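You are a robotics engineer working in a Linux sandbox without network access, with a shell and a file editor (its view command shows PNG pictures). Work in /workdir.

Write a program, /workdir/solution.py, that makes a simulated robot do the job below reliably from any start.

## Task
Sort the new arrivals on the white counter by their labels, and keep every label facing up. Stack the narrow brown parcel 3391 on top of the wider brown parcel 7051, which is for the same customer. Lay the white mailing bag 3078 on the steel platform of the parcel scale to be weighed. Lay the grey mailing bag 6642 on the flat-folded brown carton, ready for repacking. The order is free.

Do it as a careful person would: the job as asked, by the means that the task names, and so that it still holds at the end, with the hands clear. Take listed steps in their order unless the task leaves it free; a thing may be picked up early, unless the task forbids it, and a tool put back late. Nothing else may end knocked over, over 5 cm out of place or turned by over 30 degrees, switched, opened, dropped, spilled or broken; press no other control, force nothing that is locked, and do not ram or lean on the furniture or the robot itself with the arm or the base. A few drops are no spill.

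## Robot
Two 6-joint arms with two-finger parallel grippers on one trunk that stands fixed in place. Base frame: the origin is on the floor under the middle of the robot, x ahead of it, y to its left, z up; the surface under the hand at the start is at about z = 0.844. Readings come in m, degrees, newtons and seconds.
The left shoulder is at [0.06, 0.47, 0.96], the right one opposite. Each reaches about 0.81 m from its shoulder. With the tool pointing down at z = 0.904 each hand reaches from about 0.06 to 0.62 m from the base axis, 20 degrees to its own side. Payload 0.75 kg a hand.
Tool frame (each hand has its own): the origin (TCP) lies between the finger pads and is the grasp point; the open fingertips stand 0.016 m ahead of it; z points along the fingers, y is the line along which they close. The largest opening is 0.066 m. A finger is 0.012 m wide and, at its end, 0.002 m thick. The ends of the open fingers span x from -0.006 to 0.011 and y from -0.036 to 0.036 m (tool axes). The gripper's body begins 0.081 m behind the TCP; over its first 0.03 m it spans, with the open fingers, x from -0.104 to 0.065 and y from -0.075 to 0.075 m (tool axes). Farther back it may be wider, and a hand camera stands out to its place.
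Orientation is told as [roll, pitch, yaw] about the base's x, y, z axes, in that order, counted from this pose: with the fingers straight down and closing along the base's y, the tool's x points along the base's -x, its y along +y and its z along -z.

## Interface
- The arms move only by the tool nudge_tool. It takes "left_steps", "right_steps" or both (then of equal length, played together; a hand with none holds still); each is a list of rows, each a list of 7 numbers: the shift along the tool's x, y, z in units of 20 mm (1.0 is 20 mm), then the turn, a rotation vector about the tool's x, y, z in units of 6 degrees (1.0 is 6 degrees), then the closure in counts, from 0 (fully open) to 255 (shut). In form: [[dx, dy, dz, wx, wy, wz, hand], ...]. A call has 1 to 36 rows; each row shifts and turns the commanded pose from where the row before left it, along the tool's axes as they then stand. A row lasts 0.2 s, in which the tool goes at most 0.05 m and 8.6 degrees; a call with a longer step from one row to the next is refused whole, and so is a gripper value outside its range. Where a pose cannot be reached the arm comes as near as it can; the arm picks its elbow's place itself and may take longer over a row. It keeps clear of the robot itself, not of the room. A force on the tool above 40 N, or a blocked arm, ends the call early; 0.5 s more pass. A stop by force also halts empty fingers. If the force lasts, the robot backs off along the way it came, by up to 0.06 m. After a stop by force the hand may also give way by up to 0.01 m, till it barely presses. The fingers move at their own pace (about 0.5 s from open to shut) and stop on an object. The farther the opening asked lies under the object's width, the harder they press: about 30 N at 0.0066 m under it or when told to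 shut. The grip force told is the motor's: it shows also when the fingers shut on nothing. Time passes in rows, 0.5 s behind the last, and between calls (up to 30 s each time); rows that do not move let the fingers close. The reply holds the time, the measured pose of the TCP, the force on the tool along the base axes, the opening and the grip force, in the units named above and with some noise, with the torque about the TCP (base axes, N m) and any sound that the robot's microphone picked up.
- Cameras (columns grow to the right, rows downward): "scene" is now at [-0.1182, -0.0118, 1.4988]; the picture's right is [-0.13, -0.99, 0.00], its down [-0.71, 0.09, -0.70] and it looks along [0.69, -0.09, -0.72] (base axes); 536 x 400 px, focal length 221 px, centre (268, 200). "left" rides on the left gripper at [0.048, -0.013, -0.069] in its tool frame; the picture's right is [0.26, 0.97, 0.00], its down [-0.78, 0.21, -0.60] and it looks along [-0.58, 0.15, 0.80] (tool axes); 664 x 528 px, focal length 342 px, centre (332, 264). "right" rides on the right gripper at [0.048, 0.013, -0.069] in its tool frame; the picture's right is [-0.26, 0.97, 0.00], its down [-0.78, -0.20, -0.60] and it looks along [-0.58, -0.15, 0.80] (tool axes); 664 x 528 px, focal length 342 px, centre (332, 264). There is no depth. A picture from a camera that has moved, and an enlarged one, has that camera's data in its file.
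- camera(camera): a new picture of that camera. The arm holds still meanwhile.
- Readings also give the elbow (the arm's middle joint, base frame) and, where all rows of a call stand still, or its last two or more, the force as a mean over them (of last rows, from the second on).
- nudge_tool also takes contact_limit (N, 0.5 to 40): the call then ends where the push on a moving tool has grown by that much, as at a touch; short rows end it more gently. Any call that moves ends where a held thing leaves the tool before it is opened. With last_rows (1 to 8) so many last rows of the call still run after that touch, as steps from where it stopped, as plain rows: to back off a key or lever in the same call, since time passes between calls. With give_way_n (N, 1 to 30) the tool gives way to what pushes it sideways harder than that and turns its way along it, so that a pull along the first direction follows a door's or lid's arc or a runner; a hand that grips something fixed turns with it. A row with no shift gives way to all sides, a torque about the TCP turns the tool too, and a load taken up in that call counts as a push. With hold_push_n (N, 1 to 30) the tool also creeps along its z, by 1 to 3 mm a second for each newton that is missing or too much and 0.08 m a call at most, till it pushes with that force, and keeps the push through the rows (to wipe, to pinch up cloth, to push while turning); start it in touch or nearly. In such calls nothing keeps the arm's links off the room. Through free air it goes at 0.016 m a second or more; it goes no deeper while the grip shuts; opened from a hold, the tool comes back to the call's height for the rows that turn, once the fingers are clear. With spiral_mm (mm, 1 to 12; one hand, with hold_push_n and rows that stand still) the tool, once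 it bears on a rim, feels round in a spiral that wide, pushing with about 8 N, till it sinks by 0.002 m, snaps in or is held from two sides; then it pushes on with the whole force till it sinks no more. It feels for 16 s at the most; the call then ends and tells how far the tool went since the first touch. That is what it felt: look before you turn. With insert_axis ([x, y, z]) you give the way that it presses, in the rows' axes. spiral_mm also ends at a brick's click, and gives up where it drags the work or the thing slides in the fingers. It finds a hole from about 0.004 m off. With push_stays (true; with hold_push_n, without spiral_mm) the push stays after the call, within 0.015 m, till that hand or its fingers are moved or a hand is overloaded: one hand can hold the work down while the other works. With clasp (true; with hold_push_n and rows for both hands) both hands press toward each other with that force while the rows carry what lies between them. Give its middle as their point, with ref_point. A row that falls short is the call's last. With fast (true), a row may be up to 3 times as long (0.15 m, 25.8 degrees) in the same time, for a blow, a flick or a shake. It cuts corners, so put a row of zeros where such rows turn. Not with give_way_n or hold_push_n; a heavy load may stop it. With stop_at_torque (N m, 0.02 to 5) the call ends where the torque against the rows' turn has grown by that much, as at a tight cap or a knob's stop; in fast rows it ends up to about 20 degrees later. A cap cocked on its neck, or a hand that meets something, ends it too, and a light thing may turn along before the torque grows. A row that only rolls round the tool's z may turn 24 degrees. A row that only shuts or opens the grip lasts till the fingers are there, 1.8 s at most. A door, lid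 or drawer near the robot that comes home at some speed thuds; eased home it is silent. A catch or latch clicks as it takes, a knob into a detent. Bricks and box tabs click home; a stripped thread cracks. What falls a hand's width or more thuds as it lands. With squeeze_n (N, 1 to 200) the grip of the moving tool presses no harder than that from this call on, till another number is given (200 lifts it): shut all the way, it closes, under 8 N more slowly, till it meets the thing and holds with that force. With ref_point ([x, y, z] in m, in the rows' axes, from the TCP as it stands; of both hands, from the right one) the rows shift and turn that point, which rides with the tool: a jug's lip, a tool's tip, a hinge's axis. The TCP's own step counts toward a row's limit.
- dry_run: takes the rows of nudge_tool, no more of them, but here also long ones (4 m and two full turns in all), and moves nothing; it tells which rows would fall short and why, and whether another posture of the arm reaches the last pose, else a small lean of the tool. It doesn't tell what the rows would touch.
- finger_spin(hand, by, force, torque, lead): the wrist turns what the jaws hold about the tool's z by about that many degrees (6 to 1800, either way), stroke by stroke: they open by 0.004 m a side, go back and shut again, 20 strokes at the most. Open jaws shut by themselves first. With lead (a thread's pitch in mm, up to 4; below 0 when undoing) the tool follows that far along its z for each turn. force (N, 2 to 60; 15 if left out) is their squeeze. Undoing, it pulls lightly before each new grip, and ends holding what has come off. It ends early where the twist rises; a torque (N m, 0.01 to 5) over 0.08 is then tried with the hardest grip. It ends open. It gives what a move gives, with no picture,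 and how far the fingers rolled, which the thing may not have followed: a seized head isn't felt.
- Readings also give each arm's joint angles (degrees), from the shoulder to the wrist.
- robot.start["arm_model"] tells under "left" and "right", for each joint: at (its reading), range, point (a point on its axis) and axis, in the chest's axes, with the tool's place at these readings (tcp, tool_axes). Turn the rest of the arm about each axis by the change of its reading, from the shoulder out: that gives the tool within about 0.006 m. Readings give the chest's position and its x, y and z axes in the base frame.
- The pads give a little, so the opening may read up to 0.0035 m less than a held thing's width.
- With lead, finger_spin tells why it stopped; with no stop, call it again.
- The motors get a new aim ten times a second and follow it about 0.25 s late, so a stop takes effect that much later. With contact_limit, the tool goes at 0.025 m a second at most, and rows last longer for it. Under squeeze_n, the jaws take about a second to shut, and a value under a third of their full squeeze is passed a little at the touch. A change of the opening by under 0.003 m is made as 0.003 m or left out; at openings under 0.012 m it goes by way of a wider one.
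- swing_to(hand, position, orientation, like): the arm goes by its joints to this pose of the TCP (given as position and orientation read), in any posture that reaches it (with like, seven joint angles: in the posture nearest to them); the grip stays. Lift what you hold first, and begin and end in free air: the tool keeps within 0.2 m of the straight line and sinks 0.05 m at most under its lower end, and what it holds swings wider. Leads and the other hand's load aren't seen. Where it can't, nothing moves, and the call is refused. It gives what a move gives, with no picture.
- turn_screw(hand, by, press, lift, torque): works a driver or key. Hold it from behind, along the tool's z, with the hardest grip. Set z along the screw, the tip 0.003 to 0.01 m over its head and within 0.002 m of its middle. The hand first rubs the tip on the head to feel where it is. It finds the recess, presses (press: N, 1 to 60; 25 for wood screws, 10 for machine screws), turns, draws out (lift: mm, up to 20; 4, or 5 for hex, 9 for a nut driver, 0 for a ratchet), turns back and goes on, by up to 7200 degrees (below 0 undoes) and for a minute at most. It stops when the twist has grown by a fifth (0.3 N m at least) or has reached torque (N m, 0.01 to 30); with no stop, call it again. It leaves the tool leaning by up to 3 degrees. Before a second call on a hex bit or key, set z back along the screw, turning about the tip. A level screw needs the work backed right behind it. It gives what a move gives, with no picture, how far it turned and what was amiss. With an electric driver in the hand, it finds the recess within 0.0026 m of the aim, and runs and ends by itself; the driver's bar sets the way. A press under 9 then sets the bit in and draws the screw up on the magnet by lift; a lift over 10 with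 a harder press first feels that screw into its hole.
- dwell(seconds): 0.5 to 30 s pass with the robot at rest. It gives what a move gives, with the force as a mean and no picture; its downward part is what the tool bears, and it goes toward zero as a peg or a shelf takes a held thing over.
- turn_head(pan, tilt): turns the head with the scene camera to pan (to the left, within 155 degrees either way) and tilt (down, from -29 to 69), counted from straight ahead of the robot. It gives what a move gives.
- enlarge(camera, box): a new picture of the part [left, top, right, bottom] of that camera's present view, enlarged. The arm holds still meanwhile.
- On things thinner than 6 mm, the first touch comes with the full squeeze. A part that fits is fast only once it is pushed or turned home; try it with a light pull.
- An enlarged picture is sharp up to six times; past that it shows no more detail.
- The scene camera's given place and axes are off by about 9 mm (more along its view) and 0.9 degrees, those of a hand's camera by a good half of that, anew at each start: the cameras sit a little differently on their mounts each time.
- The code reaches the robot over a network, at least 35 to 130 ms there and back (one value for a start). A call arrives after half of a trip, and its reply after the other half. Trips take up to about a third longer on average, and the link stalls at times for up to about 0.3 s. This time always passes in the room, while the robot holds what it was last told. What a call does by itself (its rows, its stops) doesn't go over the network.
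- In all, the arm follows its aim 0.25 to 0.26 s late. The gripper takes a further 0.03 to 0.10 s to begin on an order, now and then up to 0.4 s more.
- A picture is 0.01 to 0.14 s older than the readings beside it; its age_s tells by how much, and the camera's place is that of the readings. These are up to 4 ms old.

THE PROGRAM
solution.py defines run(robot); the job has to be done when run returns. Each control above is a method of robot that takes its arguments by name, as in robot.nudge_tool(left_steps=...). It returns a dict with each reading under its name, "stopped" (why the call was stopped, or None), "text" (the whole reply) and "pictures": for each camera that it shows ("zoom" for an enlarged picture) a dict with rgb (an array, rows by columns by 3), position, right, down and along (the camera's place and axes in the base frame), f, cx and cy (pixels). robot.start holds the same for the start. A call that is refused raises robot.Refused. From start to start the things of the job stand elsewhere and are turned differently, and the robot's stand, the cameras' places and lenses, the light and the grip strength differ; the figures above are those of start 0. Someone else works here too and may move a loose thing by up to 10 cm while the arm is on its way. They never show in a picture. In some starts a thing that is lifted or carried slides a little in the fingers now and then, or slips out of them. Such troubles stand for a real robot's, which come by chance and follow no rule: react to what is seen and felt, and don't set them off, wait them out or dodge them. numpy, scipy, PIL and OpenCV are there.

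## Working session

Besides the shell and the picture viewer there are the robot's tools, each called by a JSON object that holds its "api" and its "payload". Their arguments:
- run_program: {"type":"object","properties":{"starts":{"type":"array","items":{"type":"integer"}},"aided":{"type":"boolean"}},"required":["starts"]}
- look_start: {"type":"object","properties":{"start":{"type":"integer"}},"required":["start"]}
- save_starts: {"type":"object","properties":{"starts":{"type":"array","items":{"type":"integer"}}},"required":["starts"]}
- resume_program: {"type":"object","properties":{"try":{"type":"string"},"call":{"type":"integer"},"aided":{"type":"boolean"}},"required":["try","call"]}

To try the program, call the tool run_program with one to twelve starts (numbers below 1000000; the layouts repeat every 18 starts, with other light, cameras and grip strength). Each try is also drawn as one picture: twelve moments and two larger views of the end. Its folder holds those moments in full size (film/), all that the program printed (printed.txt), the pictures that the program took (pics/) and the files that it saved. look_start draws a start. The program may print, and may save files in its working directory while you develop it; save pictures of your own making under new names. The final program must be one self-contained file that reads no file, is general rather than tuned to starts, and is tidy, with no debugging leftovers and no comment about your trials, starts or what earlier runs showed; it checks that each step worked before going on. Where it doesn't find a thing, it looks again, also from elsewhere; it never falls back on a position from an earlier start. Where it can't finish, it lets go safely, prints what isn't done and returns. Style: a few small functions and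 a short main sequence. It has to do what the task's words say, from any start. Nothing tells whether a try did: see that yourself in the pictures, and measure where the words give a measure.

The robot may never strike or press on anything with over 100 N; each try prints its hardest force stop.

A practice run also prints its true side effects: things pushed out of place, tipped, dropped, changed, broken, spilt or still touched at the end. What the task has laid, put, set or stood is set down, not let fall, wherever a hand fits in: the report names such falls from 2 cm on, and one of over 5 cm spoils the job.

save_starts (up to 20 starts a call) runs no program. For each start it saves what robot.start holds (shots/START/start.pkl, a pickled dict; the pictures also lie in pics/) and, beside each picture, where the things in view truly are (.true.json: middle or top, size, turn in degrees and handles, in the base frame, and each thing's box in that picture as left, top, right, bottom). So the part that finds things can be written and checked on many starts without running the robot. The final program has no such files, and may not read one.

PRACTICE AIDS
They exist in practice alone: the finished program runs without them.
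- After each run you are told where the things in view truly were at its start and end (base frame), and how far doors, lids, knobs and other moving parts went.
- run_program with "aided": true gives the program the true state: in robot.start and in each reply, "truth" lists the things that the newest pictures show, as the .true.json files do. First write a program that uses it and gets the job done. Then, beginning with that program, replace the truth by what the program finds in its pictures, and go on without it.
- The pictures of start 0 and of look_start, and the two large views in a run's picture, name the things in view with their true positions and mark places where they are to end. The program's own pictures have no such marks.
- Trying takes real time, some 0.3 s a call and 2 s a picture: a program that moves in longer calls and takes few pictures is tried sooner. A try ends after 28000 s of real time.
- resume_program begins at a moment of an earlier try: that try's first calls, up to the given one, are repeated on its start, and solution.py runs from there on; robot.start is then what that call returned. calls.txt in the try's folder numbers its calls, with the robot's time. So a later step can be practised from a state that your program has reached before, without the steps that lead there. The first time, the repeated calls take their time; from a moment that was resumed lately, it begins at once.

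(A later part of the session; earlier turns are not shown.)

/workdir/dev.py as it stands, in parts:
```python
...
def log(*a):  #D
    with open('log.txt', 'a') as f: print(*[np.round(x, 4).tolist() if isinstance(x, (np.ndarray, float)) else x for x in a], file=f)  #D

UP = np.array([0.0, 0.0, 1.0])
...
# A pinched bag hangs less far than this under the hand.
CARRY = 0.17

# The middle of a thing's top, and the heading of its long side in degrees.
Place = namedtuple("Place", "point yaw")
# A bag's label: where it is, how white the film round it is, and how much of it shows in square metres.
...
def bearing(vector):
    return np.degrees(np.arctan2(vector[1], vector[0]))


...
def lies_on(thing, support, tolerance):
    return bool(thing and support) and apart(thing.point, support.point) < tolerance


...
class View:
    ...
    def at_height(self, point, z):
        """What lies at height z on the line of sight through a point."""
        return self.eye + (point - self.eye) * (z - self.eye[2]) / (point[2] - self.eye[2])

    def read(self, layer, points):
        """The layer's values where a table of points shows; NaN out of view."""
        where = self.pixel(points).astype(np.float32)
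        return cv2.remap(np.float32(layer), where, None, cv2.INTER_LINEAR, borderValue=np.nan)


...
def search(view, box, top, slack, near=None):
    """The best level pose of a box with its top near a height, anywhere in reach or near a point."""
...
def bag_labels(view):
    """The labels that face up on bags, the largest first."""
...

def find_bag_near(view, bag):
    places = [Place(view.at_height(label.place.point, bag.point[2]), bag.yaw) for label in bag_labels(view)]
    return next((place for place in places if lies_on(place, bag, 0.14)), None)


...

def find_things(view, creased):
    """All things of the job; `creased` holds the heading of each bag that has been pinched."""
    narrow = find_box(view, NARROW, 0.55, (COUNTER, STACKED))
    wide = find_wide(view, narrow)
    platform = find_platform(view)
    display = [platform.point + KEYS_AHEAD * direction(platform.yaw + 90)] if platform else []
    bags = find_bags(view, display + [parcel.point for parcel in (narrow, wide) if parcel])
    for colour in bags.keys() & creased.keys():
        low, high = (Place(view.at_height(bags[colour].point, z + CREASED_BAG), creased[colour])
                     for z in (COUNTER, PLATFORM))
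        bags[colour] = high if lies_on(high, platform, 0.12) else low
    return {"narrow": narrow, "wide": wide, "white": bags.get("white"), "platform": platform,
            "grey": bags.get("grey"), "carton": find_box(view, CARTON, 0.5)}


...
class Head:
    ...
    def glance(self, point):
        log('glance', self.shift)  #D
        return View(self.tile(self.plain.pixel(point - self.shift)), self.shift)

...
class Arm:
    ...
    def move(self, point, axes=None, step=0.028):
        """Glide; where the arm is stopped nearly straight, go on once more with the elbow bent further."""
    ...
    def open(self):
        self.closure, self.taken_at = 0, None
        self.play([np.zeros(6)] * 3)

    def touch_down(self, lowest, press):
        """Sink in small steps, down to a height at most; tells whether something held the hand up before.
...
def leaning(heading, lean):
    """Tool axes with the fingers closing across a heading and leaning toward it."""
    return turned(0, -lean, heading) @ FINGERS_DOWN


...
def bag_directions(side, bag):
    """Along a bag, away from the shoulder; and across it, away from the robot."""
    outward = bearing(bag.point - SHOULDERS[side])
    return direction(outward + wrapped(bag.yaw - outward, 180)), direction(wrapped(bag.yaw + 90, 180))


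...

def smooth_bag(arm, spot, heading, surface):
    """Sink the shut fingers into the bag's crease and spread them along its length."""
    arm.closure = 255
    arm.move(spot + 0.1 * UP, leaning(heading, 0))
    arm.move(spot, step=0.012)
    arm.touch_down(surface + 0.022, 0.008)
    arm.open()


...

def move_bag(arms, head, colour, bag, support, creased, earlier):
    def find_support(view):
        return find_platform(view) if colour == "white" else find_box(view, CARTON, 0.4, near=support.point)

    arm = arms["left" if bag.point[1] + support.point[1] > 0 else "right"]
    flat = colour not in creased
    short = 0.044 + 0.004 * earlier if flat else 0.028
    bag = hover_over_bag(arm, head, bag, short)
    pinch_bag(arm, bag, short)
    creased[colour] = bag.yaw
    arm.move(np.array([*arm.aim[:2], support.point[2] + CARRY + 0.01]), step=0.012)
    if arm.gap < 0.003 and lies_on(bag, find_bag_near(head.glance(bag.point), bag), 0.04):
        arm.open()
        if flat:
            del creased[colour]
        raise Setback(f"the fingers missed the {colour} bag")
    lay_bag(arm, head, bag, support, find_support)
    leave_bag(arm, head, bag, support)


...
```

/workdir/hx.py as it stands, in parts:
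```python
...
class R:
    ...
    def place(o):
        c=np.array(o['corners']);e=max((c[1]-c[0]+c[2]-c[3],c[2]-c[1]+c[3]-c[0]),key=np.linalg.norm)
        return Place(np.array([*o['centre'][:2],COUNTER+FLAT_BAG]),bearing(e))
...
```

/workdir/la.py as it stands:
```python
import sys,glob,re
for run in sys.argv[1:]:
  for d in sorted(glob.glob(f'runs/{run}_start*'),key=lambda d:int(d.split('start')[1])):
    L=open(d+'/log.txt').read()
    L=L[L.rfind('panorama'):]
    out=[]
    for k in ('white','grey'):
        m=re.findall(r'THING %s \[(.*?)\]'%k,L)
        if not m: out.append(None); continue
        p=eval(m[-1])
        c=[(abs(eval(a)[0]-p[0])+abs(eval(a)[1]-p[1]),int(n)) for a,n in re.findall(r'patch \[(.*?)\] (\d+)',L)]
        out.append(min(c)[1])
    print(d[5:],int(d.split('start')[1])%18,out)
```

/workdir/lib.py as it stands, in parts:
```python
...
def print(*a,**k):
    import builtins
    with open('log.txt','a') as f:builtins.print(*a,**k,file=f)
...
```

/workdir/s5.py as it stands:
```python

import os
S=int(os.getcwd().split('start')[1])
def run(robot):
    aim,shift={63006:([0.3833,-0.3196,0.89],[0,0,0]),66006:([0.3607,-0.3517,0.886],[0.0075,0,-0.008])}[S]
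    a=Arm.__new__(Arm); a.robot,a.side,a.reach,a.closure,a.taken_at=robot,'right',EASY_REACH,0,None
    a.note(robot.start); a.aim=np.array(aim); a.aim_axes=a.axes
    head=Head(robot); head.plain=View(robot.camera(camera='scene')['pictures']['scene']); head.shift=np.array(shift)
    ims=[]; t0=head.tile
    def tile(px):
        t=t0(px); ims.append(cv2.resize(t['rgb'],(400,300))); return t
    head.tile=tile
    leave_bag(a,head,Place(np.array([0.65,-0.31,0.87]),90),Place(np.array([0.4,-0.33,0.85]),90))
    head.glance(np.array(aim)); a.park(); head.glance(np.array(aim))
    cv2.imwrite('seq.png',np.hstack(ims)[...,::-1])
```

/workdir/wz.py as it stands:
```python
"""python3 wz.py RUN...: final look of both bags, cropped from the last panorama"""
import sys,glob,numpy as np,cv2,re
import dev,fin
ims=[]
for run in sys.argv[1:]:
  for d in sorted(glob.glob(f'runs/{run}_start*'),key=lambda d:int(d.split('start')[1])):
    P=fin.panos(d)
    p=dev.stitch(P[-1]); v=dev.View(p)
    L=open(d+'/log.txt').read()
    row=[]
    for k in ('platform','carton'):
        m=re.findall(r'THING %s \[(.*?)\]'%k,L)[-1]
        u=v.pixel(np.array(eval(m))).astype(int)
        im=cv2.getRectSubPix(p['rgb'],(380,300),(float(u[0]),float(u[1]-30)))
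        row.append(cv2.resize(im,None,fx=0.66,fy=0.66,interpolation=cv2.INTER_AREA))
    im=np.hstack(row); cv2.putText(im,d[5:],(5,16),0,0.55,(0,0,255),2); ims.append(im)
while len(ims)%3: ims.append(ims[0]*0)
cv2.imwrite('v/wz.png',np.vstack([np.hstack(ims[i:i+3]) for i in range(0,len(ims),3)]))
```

```bash
cd /workdir && python3 -c "
import cv2,numpy as np
a=[cv2.imread(f'runs/{r}/seq.png') for r in ('070_start63006','071_start66006')]
W=max(x.shape[1] for x in a)
cv2.imwrite('v/m.png',cv2.resize(np.vstack([np.pad(x,((0,0),(0,W-x.shape[1]),(0,0))) for x in a]),None,fx=.8,fy=.8))"; grep "open?\|smooth" runs/07[01]*/log.txt; grep " r " runs/071*/log.txt | cut -c1-130
```

```text
runs/070_start63006/log.txt:open? [(1524, np.float64(0.137))]
runs/070_start63006/log.txt:smooth
runs/070_start63006/log.txt:open? [(2602, np.float64(0.028)), (414, np.float64(0.264))]
runs/071_start66006/log.txt:open? []
runs/071_start66006/log.txt:smooth
runs/071_start66006/log.txt:open? [(1654, np.float64(0.069))]
  r 44.1 aim [0.3607, -0.3517, 0.886] err [3.5, 1.5, 5.1] [0.0, 0.0, 0.0] F [6.0, 1.6, 2.2] gap 0.0641 0.1 q [21, 3, 0, 121, 0, 56
  r 45.7 aim [0.3607, -0.3517, 1.006] err [0.3, 0.9, -9.7] [-0.7, 1.7, -0.1] F [-0.8, 0.0, -10.5] gap 0.0661 0.1 q [21, -4, 0, 108
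  r 49.8 aim [0.3827, -0.3517, 0.986] err [-2.2, 0.7, -0.6] [-0.1, 0.6, 0.7] F [-13.5, -4.7, -3.7] gap 0.0038 23.0 q [20, -1, 0, 1
  r 52.2 aim [0.3827, -0.3517, 0.886] err [3.5, 2.2, 7.0] [0.2, -0.4, 0.2] F [3.5, 0.3, 9.8] gap 0.0034 22.3 q [20, 6, 0, 116, 0, 
  r 53.0 aim [0.3827, -0.3517, 0.882] err [4.0, 2.4, 6.8] [0.2, -0.5, 0.1] F [4.5, 0.8, 9.1] gap 0.0034 22.4 q [20, 7, 0, 116, 0, 
  r 53.7 aim [0.3827, -0.3517, 0.878] err [5.0, 3.0, 7.2] [0.2, -0.6, 0.0] F [4.3, 2.0, 11.5] gap 0.0034 22.1 q [20, 7, 0, 116, 0,
  r 54.5 aim [0.3827, -0.3517, 0.874] err [4.9, 2.8, 8.1] [0.2, -0.7, 0.0] F [3.8, 1.7, 11.2] gap 0.0034 21.9 q [20, 8, 0, 116, 0,
  r 55.2 aim [0.3827, -0.3517, 0.87] err [5.0, 2.9, 8.5] [0.3, -0.8, 0.0] F [5.9, 1.8, 11.6] gap 0.0032 22.1 q [20, 8, 0, 117, 0, 
  r 56.0 aim [0.3827, -0.3517, 0.866] err [5.6, 3.0, 10.1] [0.3, -1.0, 0.1] F [6.2, 2.0, 13.8] gap 0.0031 22.5 q [20, 8, 0, 117, 0
  r 56.7 aim [0.3827, -0.3517, 0.862] err [6.9, 3.5, 11.8] [0.4, -1.3, 0.1] F [5.3, 2.9, 17.7] gap 0.0027 22.1 q [20, 8, 0, 117, 0
  r 57.5 aim [0.3827, -0.3517, 0.858] err [8.5, 4.2, 15.0] [0.6, -1.8, 0.0] F [5.5, 2.3, 23.0] gap 0.0027 22.4 q [20, 8, 0, 117, 0
  r 64.7 aim [0.3827, -0.3517, 0.858] err [8.7, 4.6, 15.6] [0.9, -1.9, -0.1] F [0.5, 0.2, 0.9] gap 0.0617 0.1 q [20, 8, 0, 117, 0,
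  r 66.2 aim [0.3827, -0.3517, 0.978] err [-0.8, 1.1, -10.9] [-0.5, 2.0, 0.0] F [-1.0, -0.8, -9.3] gap 0.0661 0.0 q [20, 1, 0, 107
  r 68.6 aim [0.27, -0.47, 1.12] err [4.2, 2.4, -5.5] [0.1, 1.5, -0.0] F [0.6, 1.0, -10.5] gap 0.0661 0.1 q [0, -25, 0, 104, 0, 10
```

View /workdir/v/m.png

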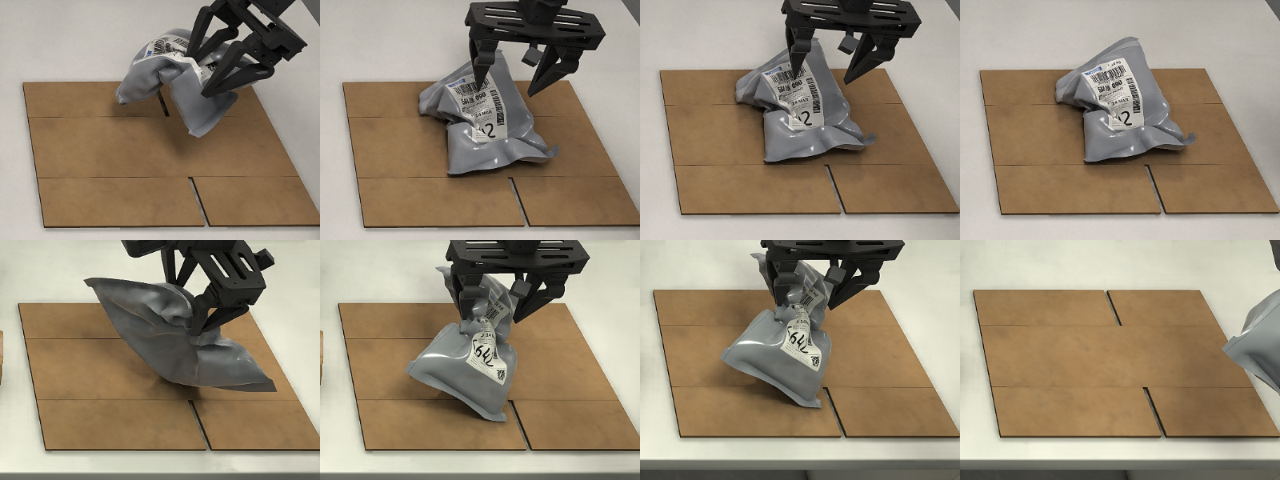

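```bash
cd /workdir && python3 - <<'EOF'
s=open('dev.py').read()
def rep(a,b):
    global s
    assert s.count(a)==1,(a,s.count(a))
    s=s.replace(a,b)
a=s.index('def find_bag_near'); b=s.index('def find_things')
s=s[:a]+'''def find_bag_near(view, bag, least_area=0.0):
    places = [Place(view.at_height(label.place.point, bag.point[2]), bag.yaw)
              for label in bag_labels(view) if label.area > least_area]
    return next((place for place in places if lies_on(place, bag, 0.14)), None)


'''+s[b:]
a=s.index('def smooth_bag'); b=s.index('def move_bag')
s=s[:a]+'''def rise_from_bag(arm, head, laid):
    """Lift the open hand; tells whether most of the bag's label shows, and stays behind as the hand goes on."""
    seen = []
    for lift in (0.11, 0.03):
        arm.move(arm.aim + lift * UP)
        seen.append(find_bag_near(head.glance(laid.point), laid, OPEN_LABEL))
    log('open?', [s and s.point for s in seen])  #D
    return lies_on(*seen, 0.012)


def smooth_bag(arm, laid, heading, surface):
    """Sink the shut fingers into the bag's crease and spread them along its length."""
    log('smooth')  #D
    arm.closure = 255
    arm.move(laid.point + 0.1 * UP, leaning(heading, 0))
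    arm.move(laid.point, step=0.012)
    arm.touch_down(surface + 0.022, 0.008)
    arm.open()


def leave_bag(arm, head, bag, support):
    """Let go of the bag; one that stays bunched, tilted or caught on a finger is smoothed out."""
    across = bag_directions(arm.side, bag)[1]
    laid = Place(arm.aim + 0.022 * across, bag.yaw)
    arm.open()
    for tries_left in (3, 2, 1, 0):
        if rise_from_bag(arm, head, laid) or not tries_left:
            return
        smooth_bag(arm, laid, bearing(across), support.point[2])


'''+s[b:]
rep('''CARRY = 0.17
''','''CARRY = 0.17
# The head sees more than this of a label that lies open, in square metres.
OPEN_LABEL = 0.0046
''')
open('dev.py','w').write(s)
EOF
cat dev.py s5.py > solution.py
```

```text
(no output)
```

{"api": "resume_program", "payload": {"try": "054_start66006", "call": 36}}

```text
start 66006: the program ran to its end; ended at 92 s after 46 calls; force stops 0; side effects: none; picture: runs/072_start66006/film.png
truly, at the start (base frame, m): parcel middle [0.368, -0.059, 0.881], turned 175.0 degrees; parcel middle [0.557, -0.042, 0.891], turned -128.0 degrees; mailing bag middle [0.624, 0.199, 0.854]; scale platform top [0.399, 0.23, 0.888], turned -90.0 degrees; mailing bag middle [0.641, -0.33, 0.857]; flat-folded carton middle [0.38, -0.37, 0.847], turned -90.0 degrees; scale tare key middle [0.254, 0.15, 0.877], slid to -0.0 (shut 0.0, open 0.002); parcel scale middle [0.37, 0.23, 0.866], turned -90.0 degrees; scale power switch middle [0.255, 0.315, 0.879], turned to 12.0 degrees (shut -12.0, open 12.0)
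truly, at the end (base frame, m): parcel middle [0.368, -0.059, 0.881], turned 175.0 degrees; parcel middle [0.557, -0.042, 0.891], turned -128.0 degrees; mailing bag middle [0.624, 0.199, 0.854]; scale platform top [0.399, 0.23, 0.888], turned -90.0 degrees; mailing bag middle [0.364, -0.39, 0.881]; flat-folded carton middle [0.38, -0.37, 0.847], turned -90.0 degrees; scale power switch middle [0.255, 0.315, 0.879], turned to 12.0 degrees (shut -12.0, open 12.0); parcel scale middle [0.37, 0.23, 0.866], turned -90.0 degrees; scale tare key middle [0.254, 0.15, 0.877], slid to -0.0 (shut 0.0, open 0.002)
truly, parts that move: scale tare key slides from 0 (shut) to 2 (open) mm: -0 at the start, -0 to -0 on the way, -0 at the end; scale power switch turns from -12 (shut) to 12 (open) degrees: 12 at the start, 12 to 12 on the way, 12 at the end
```

```bash
cd /workdir && python3 -c "
import cv2,numpy as np
a=cv2.imread('runs/072_start66006/seq.png'); t=[a[:,i:i+400] for i in range(0,a.shape[1],400)]
t=t[1::2]; cv2.imwrite('v/m.png',cv2.resize(np.hstack(t),None,fx=.7,fy=.7))"; grep "open?\|smooth" runs/072*/log.txt
```

```text
open? [None, None]
smooth
open? [array([ 0.3976904 , -0.38224965,  0.886     ]), array([ 0.42671981, -0.40913598,  0.886     ])]
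smooth
open? [None, array([ 0.41469166, -0.41783228,  0.886     ])]
smooth
open? [None, array([ 0.40710259, -0.39808448,  0.886     ])]
```

View /workdir/v/m.png

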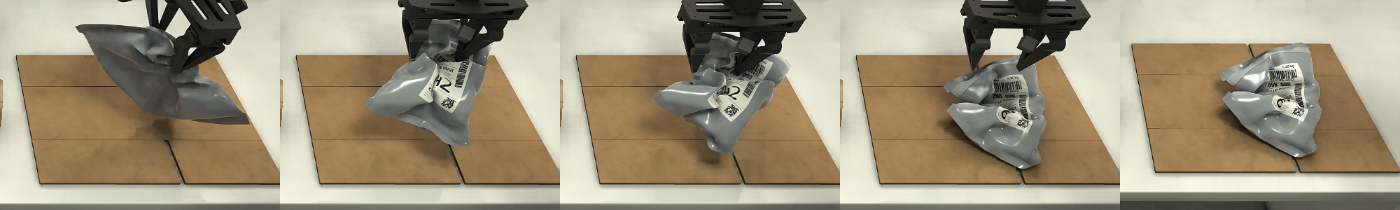

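```bash
cd /workdir && python3 - <<'EOF'
s=open('dev.py').read()
a='''    for lift in (0.11, 0.03):
        arm.move(arm.aim + lift * UP)
'''
assert a in s
s=s.replace(a,'''    for lift in (0.125, 0.155):
        arm.move(np.array([*arm.aim[:2], laid.point[2] + lift]))
''')
open('dev.py','w').write(s)
EOF
cp dev.py solution.py; cp dev.py dev_073.py; python3 -c "
print([next(n for n in range(b,b+40) if n%18==l) for b,l in [(87000,0),(87040,0),(87080,0),(87000,4),(87040,4),(87080,4),(87000,8),(87000,11),(87000,2),(87000,5),(87000,17),(87000,3)]])"
```

```text
[87012, 87048, 87084, 87016, 87052, 87088, 87002, 87005, 87014, 87017, 87011, 87015]
```

{"api": "run_program", "payload": {"starts": [87012,87048,87084,87016,87052,87088,87002,87005,87014,87017,87011,87015]}}

```text
start 87012: the program ran to its end; ended at 169 s after 155 calls; force stops 0; side effects: none; picture: runs/073_start87012/film.png
truly, at the start (base frame, m): parcel middle [0.368, -0.059, 0.881], turned 175.0 degrees; parcel middle [0.557, -0.042, 0.891], turned -128.0 degrees; mailing bag middle [0.624, 0.199, 0.854]; scale platform top [0.399, 0.23, 0.888], turned -90.0 degrees; mailing bag middle [0.641, -0.33, 0.857]; flat-folded carton middle [0.38, -0.37, 0.847], turned -90.0 degrees; scale tare key middle [0.254, 0.15, 0.877], slid to -0.0 (shut 0.0, open 0.002); parcel scale middle [0.37, 0.23, 0.866], turned -90.0 degrees; scale power switch middle [0.255, 0.315, 0.879], turned to 12.0 degrees (shut -12.0, open 12.0)
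truly, at the end (base frame, m): parcel middle [0.569, -0.043, 0.976], turned -131.0 degrees; parcel middle [0.557, -0.042, 0.891], turned -128.0 degrees; mailing bag middle [0.401, 0.228, 0.914]; mailing bag middle [0.367, -0.355, 0.874]; flat-folded carton middle [0.38, -0.37, 0.847], turned -90.0 degrees; scale power switch middle [0.255, 0.315, 0.879], turned to 12.0 degrees (shut -12.0, open 12.0); parcel scale middle [0.37, 0.23, 0.866], turned -90.0 degrees; scale tare key middle [0.254, 0.15, 0.877], slid to -0.0 (shut 0.0, open 0.002)
truly, parts that move: scale tare key slides from 0 (shut) to 2 (open) mm: -0 at the start, -0 to -0 on the way, -0 at the end; scale power switch turns from -12 (shut) to 12 (open) degrees: 12 at the start, 12 to 12 on the way, 12 at the end
All sorted.

start 87048: the program ran to its end; ended at 153 s after 140 calls; force stops 0; side effects: none; picture: runs/073_start87048/film.png
truly, at the start (base frame, m): parcel middle [0.368, -0.059, 0.881], turned 175.0 degrees; parcel middle [0.557, -0.042, 0.891], turned -128.0 degrees; mailing bag middle [0.624, 0.199, 0.854]; scale platform top [0.399, 0.23, 0.888], turned -90.0 degrees; mailing bag middle [0.641, -0.33, 0.857]; flat-folded carton middle [0.38, -0.37, 0.847], turned -90.0 degrees; scale tare key middle [0.254, 0.15, 0.877], slid to -0.0 (shut 0.0, open 0.002); parcel scale middle [0.37, 0.23, 0.866], turned -90.0 degrees; scale power switch middle [0.255, 0.315, 0.879], turned to 12.0 degrees (shut -12.0, open 12.0)
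truly, at the end (base frame, m): parcel middle [0.557, -0.036, 0.976], turned 116.0 degrees; parcel middle [0.557, -0.042, 0.891], turned -128.0 degrees; mailing bag middle [0.394, 0.23, 0.912]; scale platform top [0.399, 0.23, 0.888], turned -90.0 degrees; mailing bag middle [0.402, -0.363, 0.875]; flat-folded carton middle [0.38, -0.37, 0.847], turned -90.0 degrees; scale power switch middle [0.255, 0.315, 0.879], turned to 12.0 degrees (shut -12.0, open 12.0); parcel scale middle [0.37, 0.23, 0.866], turned -90.0 degrees; scale tare key middle [0.254, 0.15, 0.877], slid to -0.0 (shut 0.0, open 0.002)
truly, parts that move: scale tare key slides from 0 (shut) to 2 (open) mm: -0 at the start, -0 to -0 on the way, -0 at the end; scale power switch turns from -12 (shut) to 12 (open) degrees: 12 at the start, 12 to 12 on the way, 12 at the end
All sorted.

start 87084: the program ran to its end; ended at 179 s after 168 calls; force stops 0; side effects: none; picture: runs/073_start87084/film.png
truly, at the start (base frame, m): parcel middle [0.368, -0.059, 0.881], turned 175.0 degrees; parcel middle [0.557, -0.042, 0.891], turned -128.0 degrees; mailing bag middle [0.624, 0.199, 0.854]; scale platform top [0.399, 0.23, 0.888], turned -90.0 degrees; mailing bag middle [0.641, -0.33, 0.857]; flat-folded carton middle [0.38, -0.37, 0.847], turned -90.0 degrees; scale tare key middle [0.254, 0.15, 0.877], slid to -0.0 (shut 0.0, open 0.002); parcel scale middle [0.37, 0.23, 0.866], turned -90.0 degrees; scale power switch middle [0.255, 0.315, 0.879], turned to 12.0 degrees (shut -12.0, open 12.0)
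truly, at the end (base frame, m): parcel middle [0.569, -0.041, 0.976], turned -131.0 degrees; parcel middle [0.557, -0.042, 0.891], turned -128.0 degrees; mailing bag middle [0.408, 0.227, 0.912]; scale platform top [0.399, 0.23, 0.888], turned -90.0 degrees; mailing bag middle [0.405, -0.332, 0.879]; flat-folded carton middle [0.38, -0.37, 0.847], turned -90.0 degrees; scale power switch middle [0.255, 0.315, 0.879], turned to 12.0 degrees (shut -12.0, open 12.0); parcel scale middle [0.37, 0.23, 0.866], turned -90.0 degrees; scale tare key middle [0.254, 0.15, 0.877], slid to -0.0 (shut 0.0, open 0.002)
truly, parts that move: scale tare key slides from 0 (shut) to 2 (open) mm: -0 at the start, -0 to -0 on the way, -0 at the end; scale power switch turns from -12 (shut) to 12 (open) degrees: 12 at the start, 12 to 12 on the way, 12 at the end
All sorted.

start 87016: the program ran to its end; ended at 177 s after 166 calls; force stops 0; side effects: none; picture: runs/073_start87016/film.png
truly, at the start (base frame, m): parcel middle [0.396, -0.112, 0.881], turned 135.0 degrees; parcel middle [0.592, -0.085, 0.891], turned -172.0 degrees; mailing bag middle [0.624, 0.148, 0.854]; scale platform top [0.399, 0.18, 0.888], turned -90.0 degrees; mailing bag middle [0.641, -0.38, 0.857]; flat-folded carton middle [0.38, -0.42, 0.847], turned -90.0 degrees; scale tare key middle [0.254, 0.1, 0.877], slid to -0.0 (shut 0.0, open 0.002); parcel scale middle [0.37, 0.18, 0.866], turned -90.0 degrees; scale power switch middle [0.255, 0.265, 0.879], turned to 12.0 degrees (shut -12.0, open 12.0)
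truly, at the end (base frame, m): parcel middle [0.594, -0.083, 0.976], turned 142.0 degrees; parcel middle [0.592, -0.085, 0.891], turned -172.0 degrees; mailing bag middle [0.399, 0.19, 0.907]; mailing bag middle [0.382, -0.414, 0.873]; flat-folded carton middle [0.38, -0.42, 0.847], turned -90.0 degrees; scale power switch middle [0.255, 0.265, 0.879], turned to 12.0 degrees (shut -12.0, open 12.0); parcel scale middle [0.37, 0.18, 0.866], turned -90.0 degrees; scale tare key middle [0.254, 0.1, 0.877], slid to -0.0 (shut 0.0, open 0.002)
truly, parts that move: scale tare key slides from 0 (shut) to 2 (open) mm: -0 at the start, -0 to -0 on the way, -0 at the end; scale power switch turns from -12 (shut) to 12 (open) degrees: 12 at the start, 12 to 12 on the way, 12 at the end
All sorted.

start 87052: the program ran to its end; ended at 149 s after 150 calls; force stops 0; side effects: none; picture: runs/073_start87052/film.png
truly, at the start (base frame, m): parcel middle [0.396, -0.112, 0.881], turned 135.0 degrees; parcel middle [0.592, -0.085, 0.891], turned -172.0 degrees; mailing bag middle [0.624, 0.148, 0.854]; scale platform top [0.399, 0.18, 0.888], turned -90.0 degrees; mailing bag middle [0.641, -0.38, 0.857]; flat-folded carton middle [0.38, -0.42, 0.847], turned -90.0 degrees; scale power switch middle [0.255, 0.265, 0.879], turned to 12.0 degrees (shut -12.0, open 12.0); parcel scale middle [0.37, 0.18, 0.866], turned -90.0 degrees
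truly, at the end (base frame, m): parcel middle [0.594, -0.089, 0.976], turned 145.0 degrees; parcel middle [0.592, -0.085, 0.891], turned -172.0 degrees; mailing bag middle [0.401, 0.177, 0.913]; scale platform top [0.399, 0.18, 0.888], turned -90.0 degrees; mailing bag middle [0.401, -0.406, 0.88]; flat-folded carton middle [0.38, -0.42, 0.847], turned -90.0 degrees; scale power switch middle [0.255, 0.265, 0.879], turned to 12.0 degrees (shut -12.0, open 12.0); parcel scale middle [0.37, 0.18, 0.866], turned -90.0 degrees; scale tare key middle [0.254, 0.1, 0.877], slid to -0.0 (shut 0.0, open 0.002)
truly, parts that move: scale power switch turns from -12 (shut) to 12 (open) degrees: 12 at the start, 12 to 12 on the way, 12 at the end; scale tare key slides from 0 (shut) to 2 (open) mm: -0 at the start, -0 to -0 on the way, -0 at the end
All sorted.

start 87088: the program ran to its end; ended at 206 s after 191 calls; force stops 0; side effects: none; picture: runs/073_start87088/film.png
truly, at the start (base frame, m): parcel middle [0.396, -0.112, 0.881], turned 135.0 degrees; parcel middle [0.592, -0.085, 0.891], turned -172.0 degrees; mailing bag middle [0.624, 0.148, 0.854]; scale platform top [0.399, 0.18, 0.888], turned -90.0 degrees; mailing bag middle [0.641, -0.38, 0.857]; flat-folded carton middle [0.38, -0.42, 0.847], turned -90.0 degrees; scale tare key middle [0.254, 0.1, 0.877], slid to -0.0 (shut 0.0, open 0.002); parcel scale middle [0.37, 0.18, 0.866], turned -90.0 degrees; scale power switch middle [0.255, 0.265, 0.879], turned to 12.0 degrees (shut -12.0, open 12.0)
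truly, at the end (base frame, m): parcel middle [0.595, -0.088, 0.976], turned 130.0 degrees; parcel middle [0.592, -0.085, 0.891], turned -172.0 degrees; mailing bag middle [0.406, 0.184, 0.905]; scale platform top [0.399, 0.18, 0.888], turned -90.0 degrees; mailing bag middle [0.379, -0.41, 0.873]; flat-folded carton middle [0.38, -0.42, 0.847], turned -90.0 degrees; scale power switch middle [0.255, 0.265, 0.879], turned to 12.0 degrees (shut -12.0, open 12.0); parcel scale middle [0.37, 0.18, 0.866], turned -90.0 degrees; scale tare key middle [0.254, 0.1, 0.877], slid to -0.0 (shut 0.0, open 0.002)
truly, parts that move: scale tare key slides from 0 (shut) to 2 (open) mm: -0 at the start, -0 to -0 on the way, -0 at the end; scale power switch turns from -12 (shut) to 12 (open) degrees: 12 at the start, 12 to 12 on the way, 12 at the end
Looking again: the narrow parcel is not under the hand
All sorted.

start 87002: the program ran to its end; ended at 238 s after 223 calls; force stops 0; side effects: none; picture: runs/073_start87002/film.png
truly, at the start (base frame, m): parcel middle [0.395, -0.016, 0.881], turned 44.0 degrees; parcel middle [0.619, -0.05, 0.891], turned 52.0 degrees; mailing bag middle [0.624, 0.199, 0.854]; scale platform top [0.399, 0.23, 0.888], turned -90.0 degrees; mailing bag middle [0.641, -0.33, 0.857]; flat-folded carton middle [0.38, -0.37, 0.847], turned -90.0 degrees; scale tare key middle [0.254, 0.15, 0.877], slid to -0.0 (shut 0.0, open 0.002); parcel scale middle [0.37, 0.23, 0.866], turned -90.0 degrees; scale power switch middle [0.255, 0.315, 0.879], turned to 12.0 degrees (shut -12.0, open 12.0)
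truly, at the end (base frame, m): parcel middle [0.62, -0.043, 0.976], turned -62.0 degrees; parcel middle [0.619, -0.05, 0.891], turned 52.0 degrees; mailing bag middle [0.397, 0.223, 0.908]; mailing bag middle [0.41, -0.353, 0.886]; flat-folded carton middle [0.38, -0.37, 0.847], turned -90.0 degrees; scale power switch middle [0.255, 0.315, 0.879], turned to 12.0 degrees (shut -12.0, open 12.0); parcel scale middle [0.37, 0.23, 0.866], turned -90.0 degrees; scale tare key middle [0.254, 0.15, 0.877], slid to -0.0 (shut 0.0, open 0.002)
truly, parts that move: scale tare key slides from 0 (shut) to 2 (open) mm: -0 at the start, -0 to -0 on the way, -0 at the end; scale power switch turns from -12 (shut) to 12 (open) degrees: 12 at the start, 12 to 12 on the way, 12 at the end
Looking again: a finger landed on the narrow parcel
Looking again: a finger landed on the narrow parcel
All sorted.

start 87005: the program ran to its end; ended at 230 s after 218 calls; force stops 0; side effects: none; picture: runs/073_start87005/film.png
truly, at the start (base frame, m): parcel middle [0.321, 0.032, 0.881], turned 0.0 degrees; parcel middle [0.555, 0.028, 0.891], turned -75.0 degrees; mailing bag middle [0.624, 0.248, 0.854]; scale platform top [0.399, 0.28, 0.888], turned -90.0 degrees; mailing bag middle [0.641, -0.28, 0.857]; flat-folded carton middle [0.38, -0.32, 0.847], turned -90.0 degrees; scale tare key middle [0.254, 0.2, 0.877], slid to -0.0 (shut 0.0, open 0.002); parcel scale middle [0.37, 0.28, 0.866], turned -90.0 degrees; scale power switch middle [0.255, 0.365, 0.879], turned to 12.0 degrees (shut -12.0, open 12.0)
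truly, at the end (base frame, m): parcel middle [0.554, 0.022, 0.976], turned 70.0 degrees; parcel middle [0.555, 0.028, 0.891], turned -75.0 degrees; mailing bag middle [0.41, 0.277, 0.911]; scale platform top [0.399, 0.28, 0.888], turned -90.0 degrees; mailing bag middle [0.367, -0.308, 0.876]; flat-folded carton middle [0.38, -0.32, 0.847], turned -90.0 degrees; scale power switch middle [0.255, 0.365, 0.879], turned to 12.0 degrees (shut -12.0, open 12.0); parcel scale middle [0.37, 0.28, 0.866], turned -90.0 degrees; scale tare key middle [0.254, 0.2, 0.877], slid to -0.0 (shut 0.0, open 0.002)
truly, parts that move: scale tare key slides from 0 (shut) to 2 (open) mm: -0 at the start, -0 to -0 on the way, -0 at the end; scale power switch turns from -12 (shut) to 12 (open) degrees: 12 at the start, 12 to 12 on the way, 12 at the end
Looking again: the narrow parcel is not under the hand
Looking again: stopped in row 4 (left hand): the held thing left the tool; the commanded pose is now the measured one
All sorted.

start 87014: the program ran to its end; ended at 157 s after 159 calls; force stops 0; side effects: none; picture: runs/073_start87014/film.png
truly, at the start (base frame, m): parcel middle [0.309, -0.114, 0.881], turned 157.0 degrees; parcel middle [0.531, -0.09, 0.891], turned 164.0 degrees; mailing bag middle [0.624, 0.149, 0.854]; scale platform top [0.399, 0.18, 0.888], turned -90.0 degrees; mailing bag middle [0.638, -0.382, 0.855]; flat-folded carton middle [0.413, -0.419, 0.847], turned -85.0 degrees; scale power switch middle [0.255, 0.265, 0.879], turned to 12.0 degrees (shut -12.0, open 12.0); parcel scale middle [0.37, 0.18, 0.866], turned -90.0 degrees; scale tare key middle [0.254, 0.1, 0.877], slid to -0.0 (shut 0.0, open 0.002)
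truly, at the end (base frame, m): parcel middle [0.536, -0.094, 0.976], turned 164.0 degrees; parcel middle [0.531, -0.09, 0.891], turned 164.0 degrees; mailing bag middle [0.417, 0.175, 0.905]; scale platform top [0.399, 0.18, 0.888], turned -90.0 degrees; mailing bag middle [0.414, -0.414, 0.872]; flat-folded carton middle [0.413, -0.419, 0.847], turned -85.0 degrees; scale power switch middle [0.255, 0.265, 0.879], turned to 12.0 degrees (shut -12.0, open 12.0); parcel scale middle [0.37, 0.18, 0.866], turned -90.0 degrees; scale tare key middle [0.254, 0.1, 0.877], slid to -0.0 (shut 0.0, open 0.002)
truly, parts that move: scale power switch turns from -12 (shut) to 12 (open) degrees: 12 at the start, 12 to 12 on the way, 12 at the end; scale tare key slides from 0 (shut) to 2 (open) mm: -0 at the start, -0 to -0 on the way, -0 at the end
All sorted.

start 87017: the program ran to its end; ended at 208 s after 191 calls; force stops 0; side effects: none; picture: runs/073_start87017/film.png
truly, at the start (base frame, m): parcel middle [0.369, 0.084, 0.881], turned 74.0 degrees; parcel middle [0.651, 0.141, 0.891], turned 88.0 degrees; mailing bag middle [0.674, 0.348, 0.854]; scale platform top [0.449, 0.38, 0.888], turned -90.0 degrees; mailing bag middle [0.688, -0.182, 0.855]; flat-folded carton middle [0.46, -0.226, 0.847], turned -86.0 degrees; scale tare key middle [0.304, 0.3, 0.877], slid to -0.0 (shut 0.0, open 0.002); parcel scale middle [0.42, 0.38, 0.866], turned -90.0 degrees; scale power switch middle [0.305, 0.465, 0.879], turned to 12.0 degrees (shut -12.0, open 12.0)
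truly, at the end (base frame, m): parcel middle [0.658, 0.139, 0.976], turned 61.0 degrees; parcel middle [0.651, 0.141, 0.891], turned 88.0 degrees; mailing bag middle [0.451, 0.38, 0.912]; scale platform top [0.449, 0.38, 0.888], turned -90.0 degrees; mailing bag middle [0.422, -0.216, 0.874]; flat-folded carton middle [0.46, -0.226, 0.847], turned -86.0 degrees; scale power switch middle [0.305, 0.465, 0.879], turned to 12.0 degrees (shut -12.0, open 12.0); scale tare key middle [0.304, 0.3, 0.877], slid to -0.0 (shut 0.0, open 0.002); parcel scale middle [0.42, 0.38, 0.866], turned -90.0 degrees
truly, parts that move: scale tare key slides from 0 (shut) to 2 (open) mm: -0 at the start, -0 to -0 on the way, -0 at the end; scale power switch turns from -12 (shut) to 12 (open) degrees: 12 at the start, 12 to 12 on the way, 12 at the end
All sorted.

start 87011: the program ran to its end; ended at 170 s after 150 calls; force stops 0; side effects: none; picture: runs/073_start87011/film.png
truly, at the start (base frame, m): parcel middle [0.409, -0.015, 0.881], turned -24.0 degrees; parcel middle [0.63, 0.013, 0.891], turned 10.0 degrees; mailing bag middle [0.674, 0.248, 0.854]; scale platform top [0.449, 0.28, 0.888], turned -90.0 degrees; mailing bag middle [0.689, -0.283, 0.855]; flat-folded carton middle [0.467, -0.418, 0.847], turned -95.0 degrees; scale tare key middle [0.304, 0.2, 0.877], slid to -0.0 (shut 0.0, open 0.002); parcel scale middle [0.42, 0.28, 0.866], turned -90.0 degrees; scale power switch middle [0.305, 0.365, 0.879], turned to 12.0 degrees (shut -12.0, open 12.0)
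truly, at the end (base frame, m): parcel middle [0.636, 0.005, 0.976], turned 52.0 degrees; parcel middle [0.63, 0.013, 0.891], turned 10.0 degrees; mailing bag middle [0.453, 0.278, 0.91]; mailing bag middle [0.5, -0.418, 0.881]; flat-folded carton middle [0.483, -0.416, 0.847], turned -96.0 degrees; scale power switch middle [0.305, 0.365, 0.879], turned to 12.0 degrees (shut -12.0, open 12.0); parcel scale middle [0.42, 0.28, 0.866], turned -90.0 degrees; scale tare key middle [0.304, 0.2, 0.877], slid to -0.0 (shut 0.0, open 0.002)
truly, parts that move: scale tare key slides from 0 (shut) to 2 (open) mm: -0 at the start, -0 to -0 on the way, -0 at the end; scale power switch turns from -12 (shut) to 12 (open) degrees: 12 at the start, 12 to 12 on the way, 12 at the end
All sorted.

start 87015: the program ran to its end; ended at 149 s after 143 calls; force stops 0; side effects: none; picture: runs/073_start87015/film.png
truly, at the start (base frame, m): parcel middle [0.308, 0.119, 0.881], turned -46.0 degrees; parcel middle [0.656, 0.138, 0.891], turned 90.0 degrees; mailing bag middle [0.624, 0.348, 0.854]; scale platform top [0.399, 0.38, 0.888], turned -90.0 degrees; mailing bag middle [0.639, -0.184, 0.854]; flat-folded carton middle [0.421, -0.277, 0.847], turned 114.0 degrees; scale tare key middle [0.254, 0.3, 0.877], slid to -0.0 (shut 0.0, open 0.002); parcel scale middle [0.37, 0.38, 0.866], turned -90.0 degrees; scale power switch middle [0.255, 0.465, 0.879], turned to 12.0 degrees (shut -12.0, open 12.0)
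truly, at the end (base frame, m): parcel middle [0.648, 0.127, 0.976], turned 77.0 degrees; parcel middle [0.656, 0.138, 0.891], turned 90.0 degrees; mailing bag middle [0.406, 0.38, 0.912]; scale platform top [0.399, 0.38, 0.888], turned -90.0 degrees; mailing bag middle [0.431, -0.28, 0.877]; flat-folded carton middle [0.421, -0.277, 0.847], turned 114.0 degrees; scale power switch middle [0.255, 0.465, 0.879], turned to 12.0 degrees (shut -12.0, open 12.0); parcel scale middle [0.37, 0.38, 0.866], turned -90.0 degrees; scale tare key middle [0.254, 0.3, 0.877], slid to -0.0 (shut 0.0, open 0.002)
truly, parts that move: scale tare key slides from 0 (shut) to 2 (open) mm: -0 at the start, -0 to -0 on the way, -0 at the end; scale power switch turns from -12 (shut) to 12 (open) degrees: 12 at the start, 12 to 12 on the way, 12 at the end
All sorted.
```

```bash
cd /workdir && python3 wz.py 073 && python3 la.py 073 > /tmp/la.txt; for d in $(ls -d runs/073_*); do echo "$(grep ${d:5} /tmp/la.txt) $(grep '^open?\|^smooth' $d/log.txt | sed 's/array(\[[^)]*)/+/g; s/None/-/g; s/open? //; s/, //' | tr '\n' ' ')"; done
```

```text
073_start87002 8 [1788, 1178] [++] [++] 
073_start87005 11 [1905, 1407] [++] [--] smooth [++] 
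073_start87011 17 [2248, 3297] [++] [++] 
073_start87012 0 [1176, 1297] [++] [--] smooth [++] 
073_start87014 2 [1664, 2238] [++] [++] smooth [++] 
073_start87015 3 [1954, 1891] [++] [++] 
073_start87016 4 [1636, 1701] [++] [--] smooth [++] 
073_start87017 5 [1520, 1684] [++] [++] [++] 
073_start87048 0 [1709, 1091] [++] [++] 
073_start87052 4 [2108, 1261] [++] [++] 
073_start87084 0 [1772, 2008] [++] [--] smooth [++] smooth [++] 
073_start87088 4 [1960, 2513] [++] [++] smooth [++] 
```

View /workdir/v/wz.png

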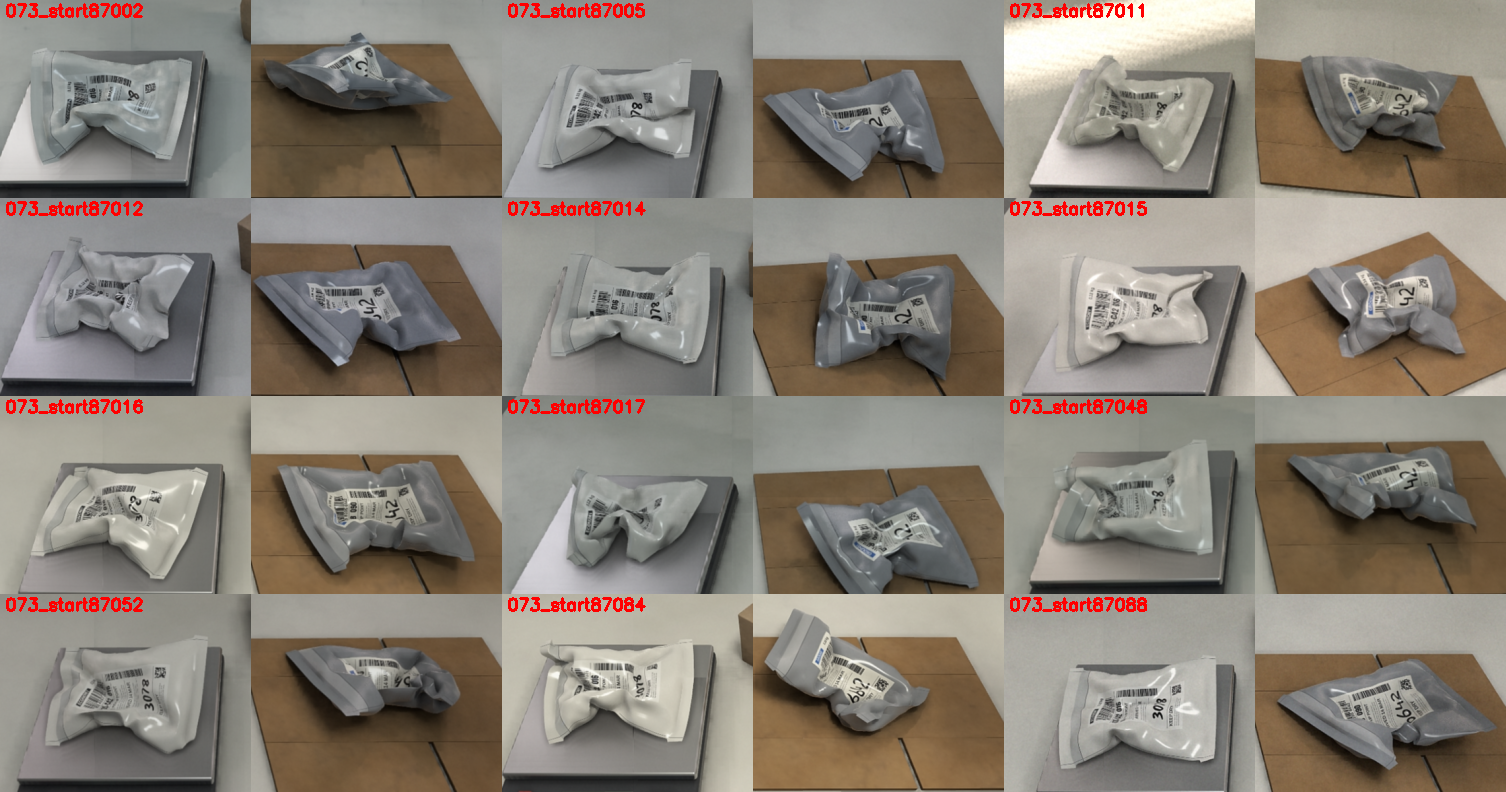

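```bash
cd /workdir && python3 - <<'EOF'
import glob,re,numpy as np
from numpy import array
for d in sorted(glob.glob('runs/073_*')):
    L=open(d+'/log.txt').read().splitlines(); out=[]
    for i,l in enumerate(L):
        if l.startswith('open?'):
            s=eval(l[6:]); ar=[]; j=i-1; n=0; cur=[]
            while n<2:
                if L[j].startswith('glance'): n+=1; ar.insert(0,max(cur or [0])); cur=[]
                elif 'patch' in L[j]: cur.append(int(re.search(r'\] (\d+)',L[j]).group(1)))
                j-=1
            out.append(f"{ar} {round(np.hypot(*(s[0]-s[1])[:2])*1000) if s[0] is not None and s[1] is not None else '-'}")
        if l.startswith('smooth'): out.append('S')
    print(d[14:],' | '.join(out))
EOF
grep -n "THING grey\|THING white\|THING carton\|THING platform" runs/073_start87017/log.txt | tail -12
```

```text
87002 [1854, 1951] 3 | [1243, 1205] 0
87005 [1937, 1933] 1 | [885, 915] - | S | [1374, 1375] 1
87011 [2064, 2109] 2 | [2972, 3038] 0
87012 [1346, 1290] 3 | [887, 1034] - | S | [1333, 1361] 1
87014 [1969, 1850] 4 | [1846, 1191] 26 | S | [1945, 2080] 3
87015 [2049, 2032] 1 | [1851, 1973] 8
87016 [1717, 1815] 2 | [1021, 1043] - | S | [1688, 1722] 5
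87017 [2485, 2469] 4 | [1444, 1443] 0 | [1683, 1684] 0
87048 [1689, 1725] 1 | [1276, 1241] 2
87052 [2290, 2109] 8 | [1253, 1171] 3
87084 [1899, 1845] 2 | [687, 715] - | S | [2578, 2429] 14 | S | [2395, 2457] 1
87088 [2065, 2002] 3 | [1306, 1827] 28 | S | [2461, 2459] 0
159:THING white [0.5391, 0.3775, 0.93] 90.0
160:THING platform [0.4598, 0.3869, 0.888] 89.0944
161:THING grey [0.69, -0.185, 0.87] 90.0
162:THING carton [0.463, -0.2275, 0.85] -86.7873
224:THING white [0.443, 0.3828, 0.93] 90.0
225:THING platform [0.4598, 0.3866, 0.888] 89.1381
226:THING grey [0.689, -0.185, 0.87] 90.0
227:THING carton [0.4629, -0.2271, 0.85] -86.8491
287:THING white [0.4435, 0.3846, 0.93] 90.0
288:THING platform [0.4599, 0.3867, 0.888] 89.0433
289:THING grey [0.4295, -0.2178, 0.886] 90.0
290:THING carton [0.4628, -0.2272, 0.85] 93.1313
```

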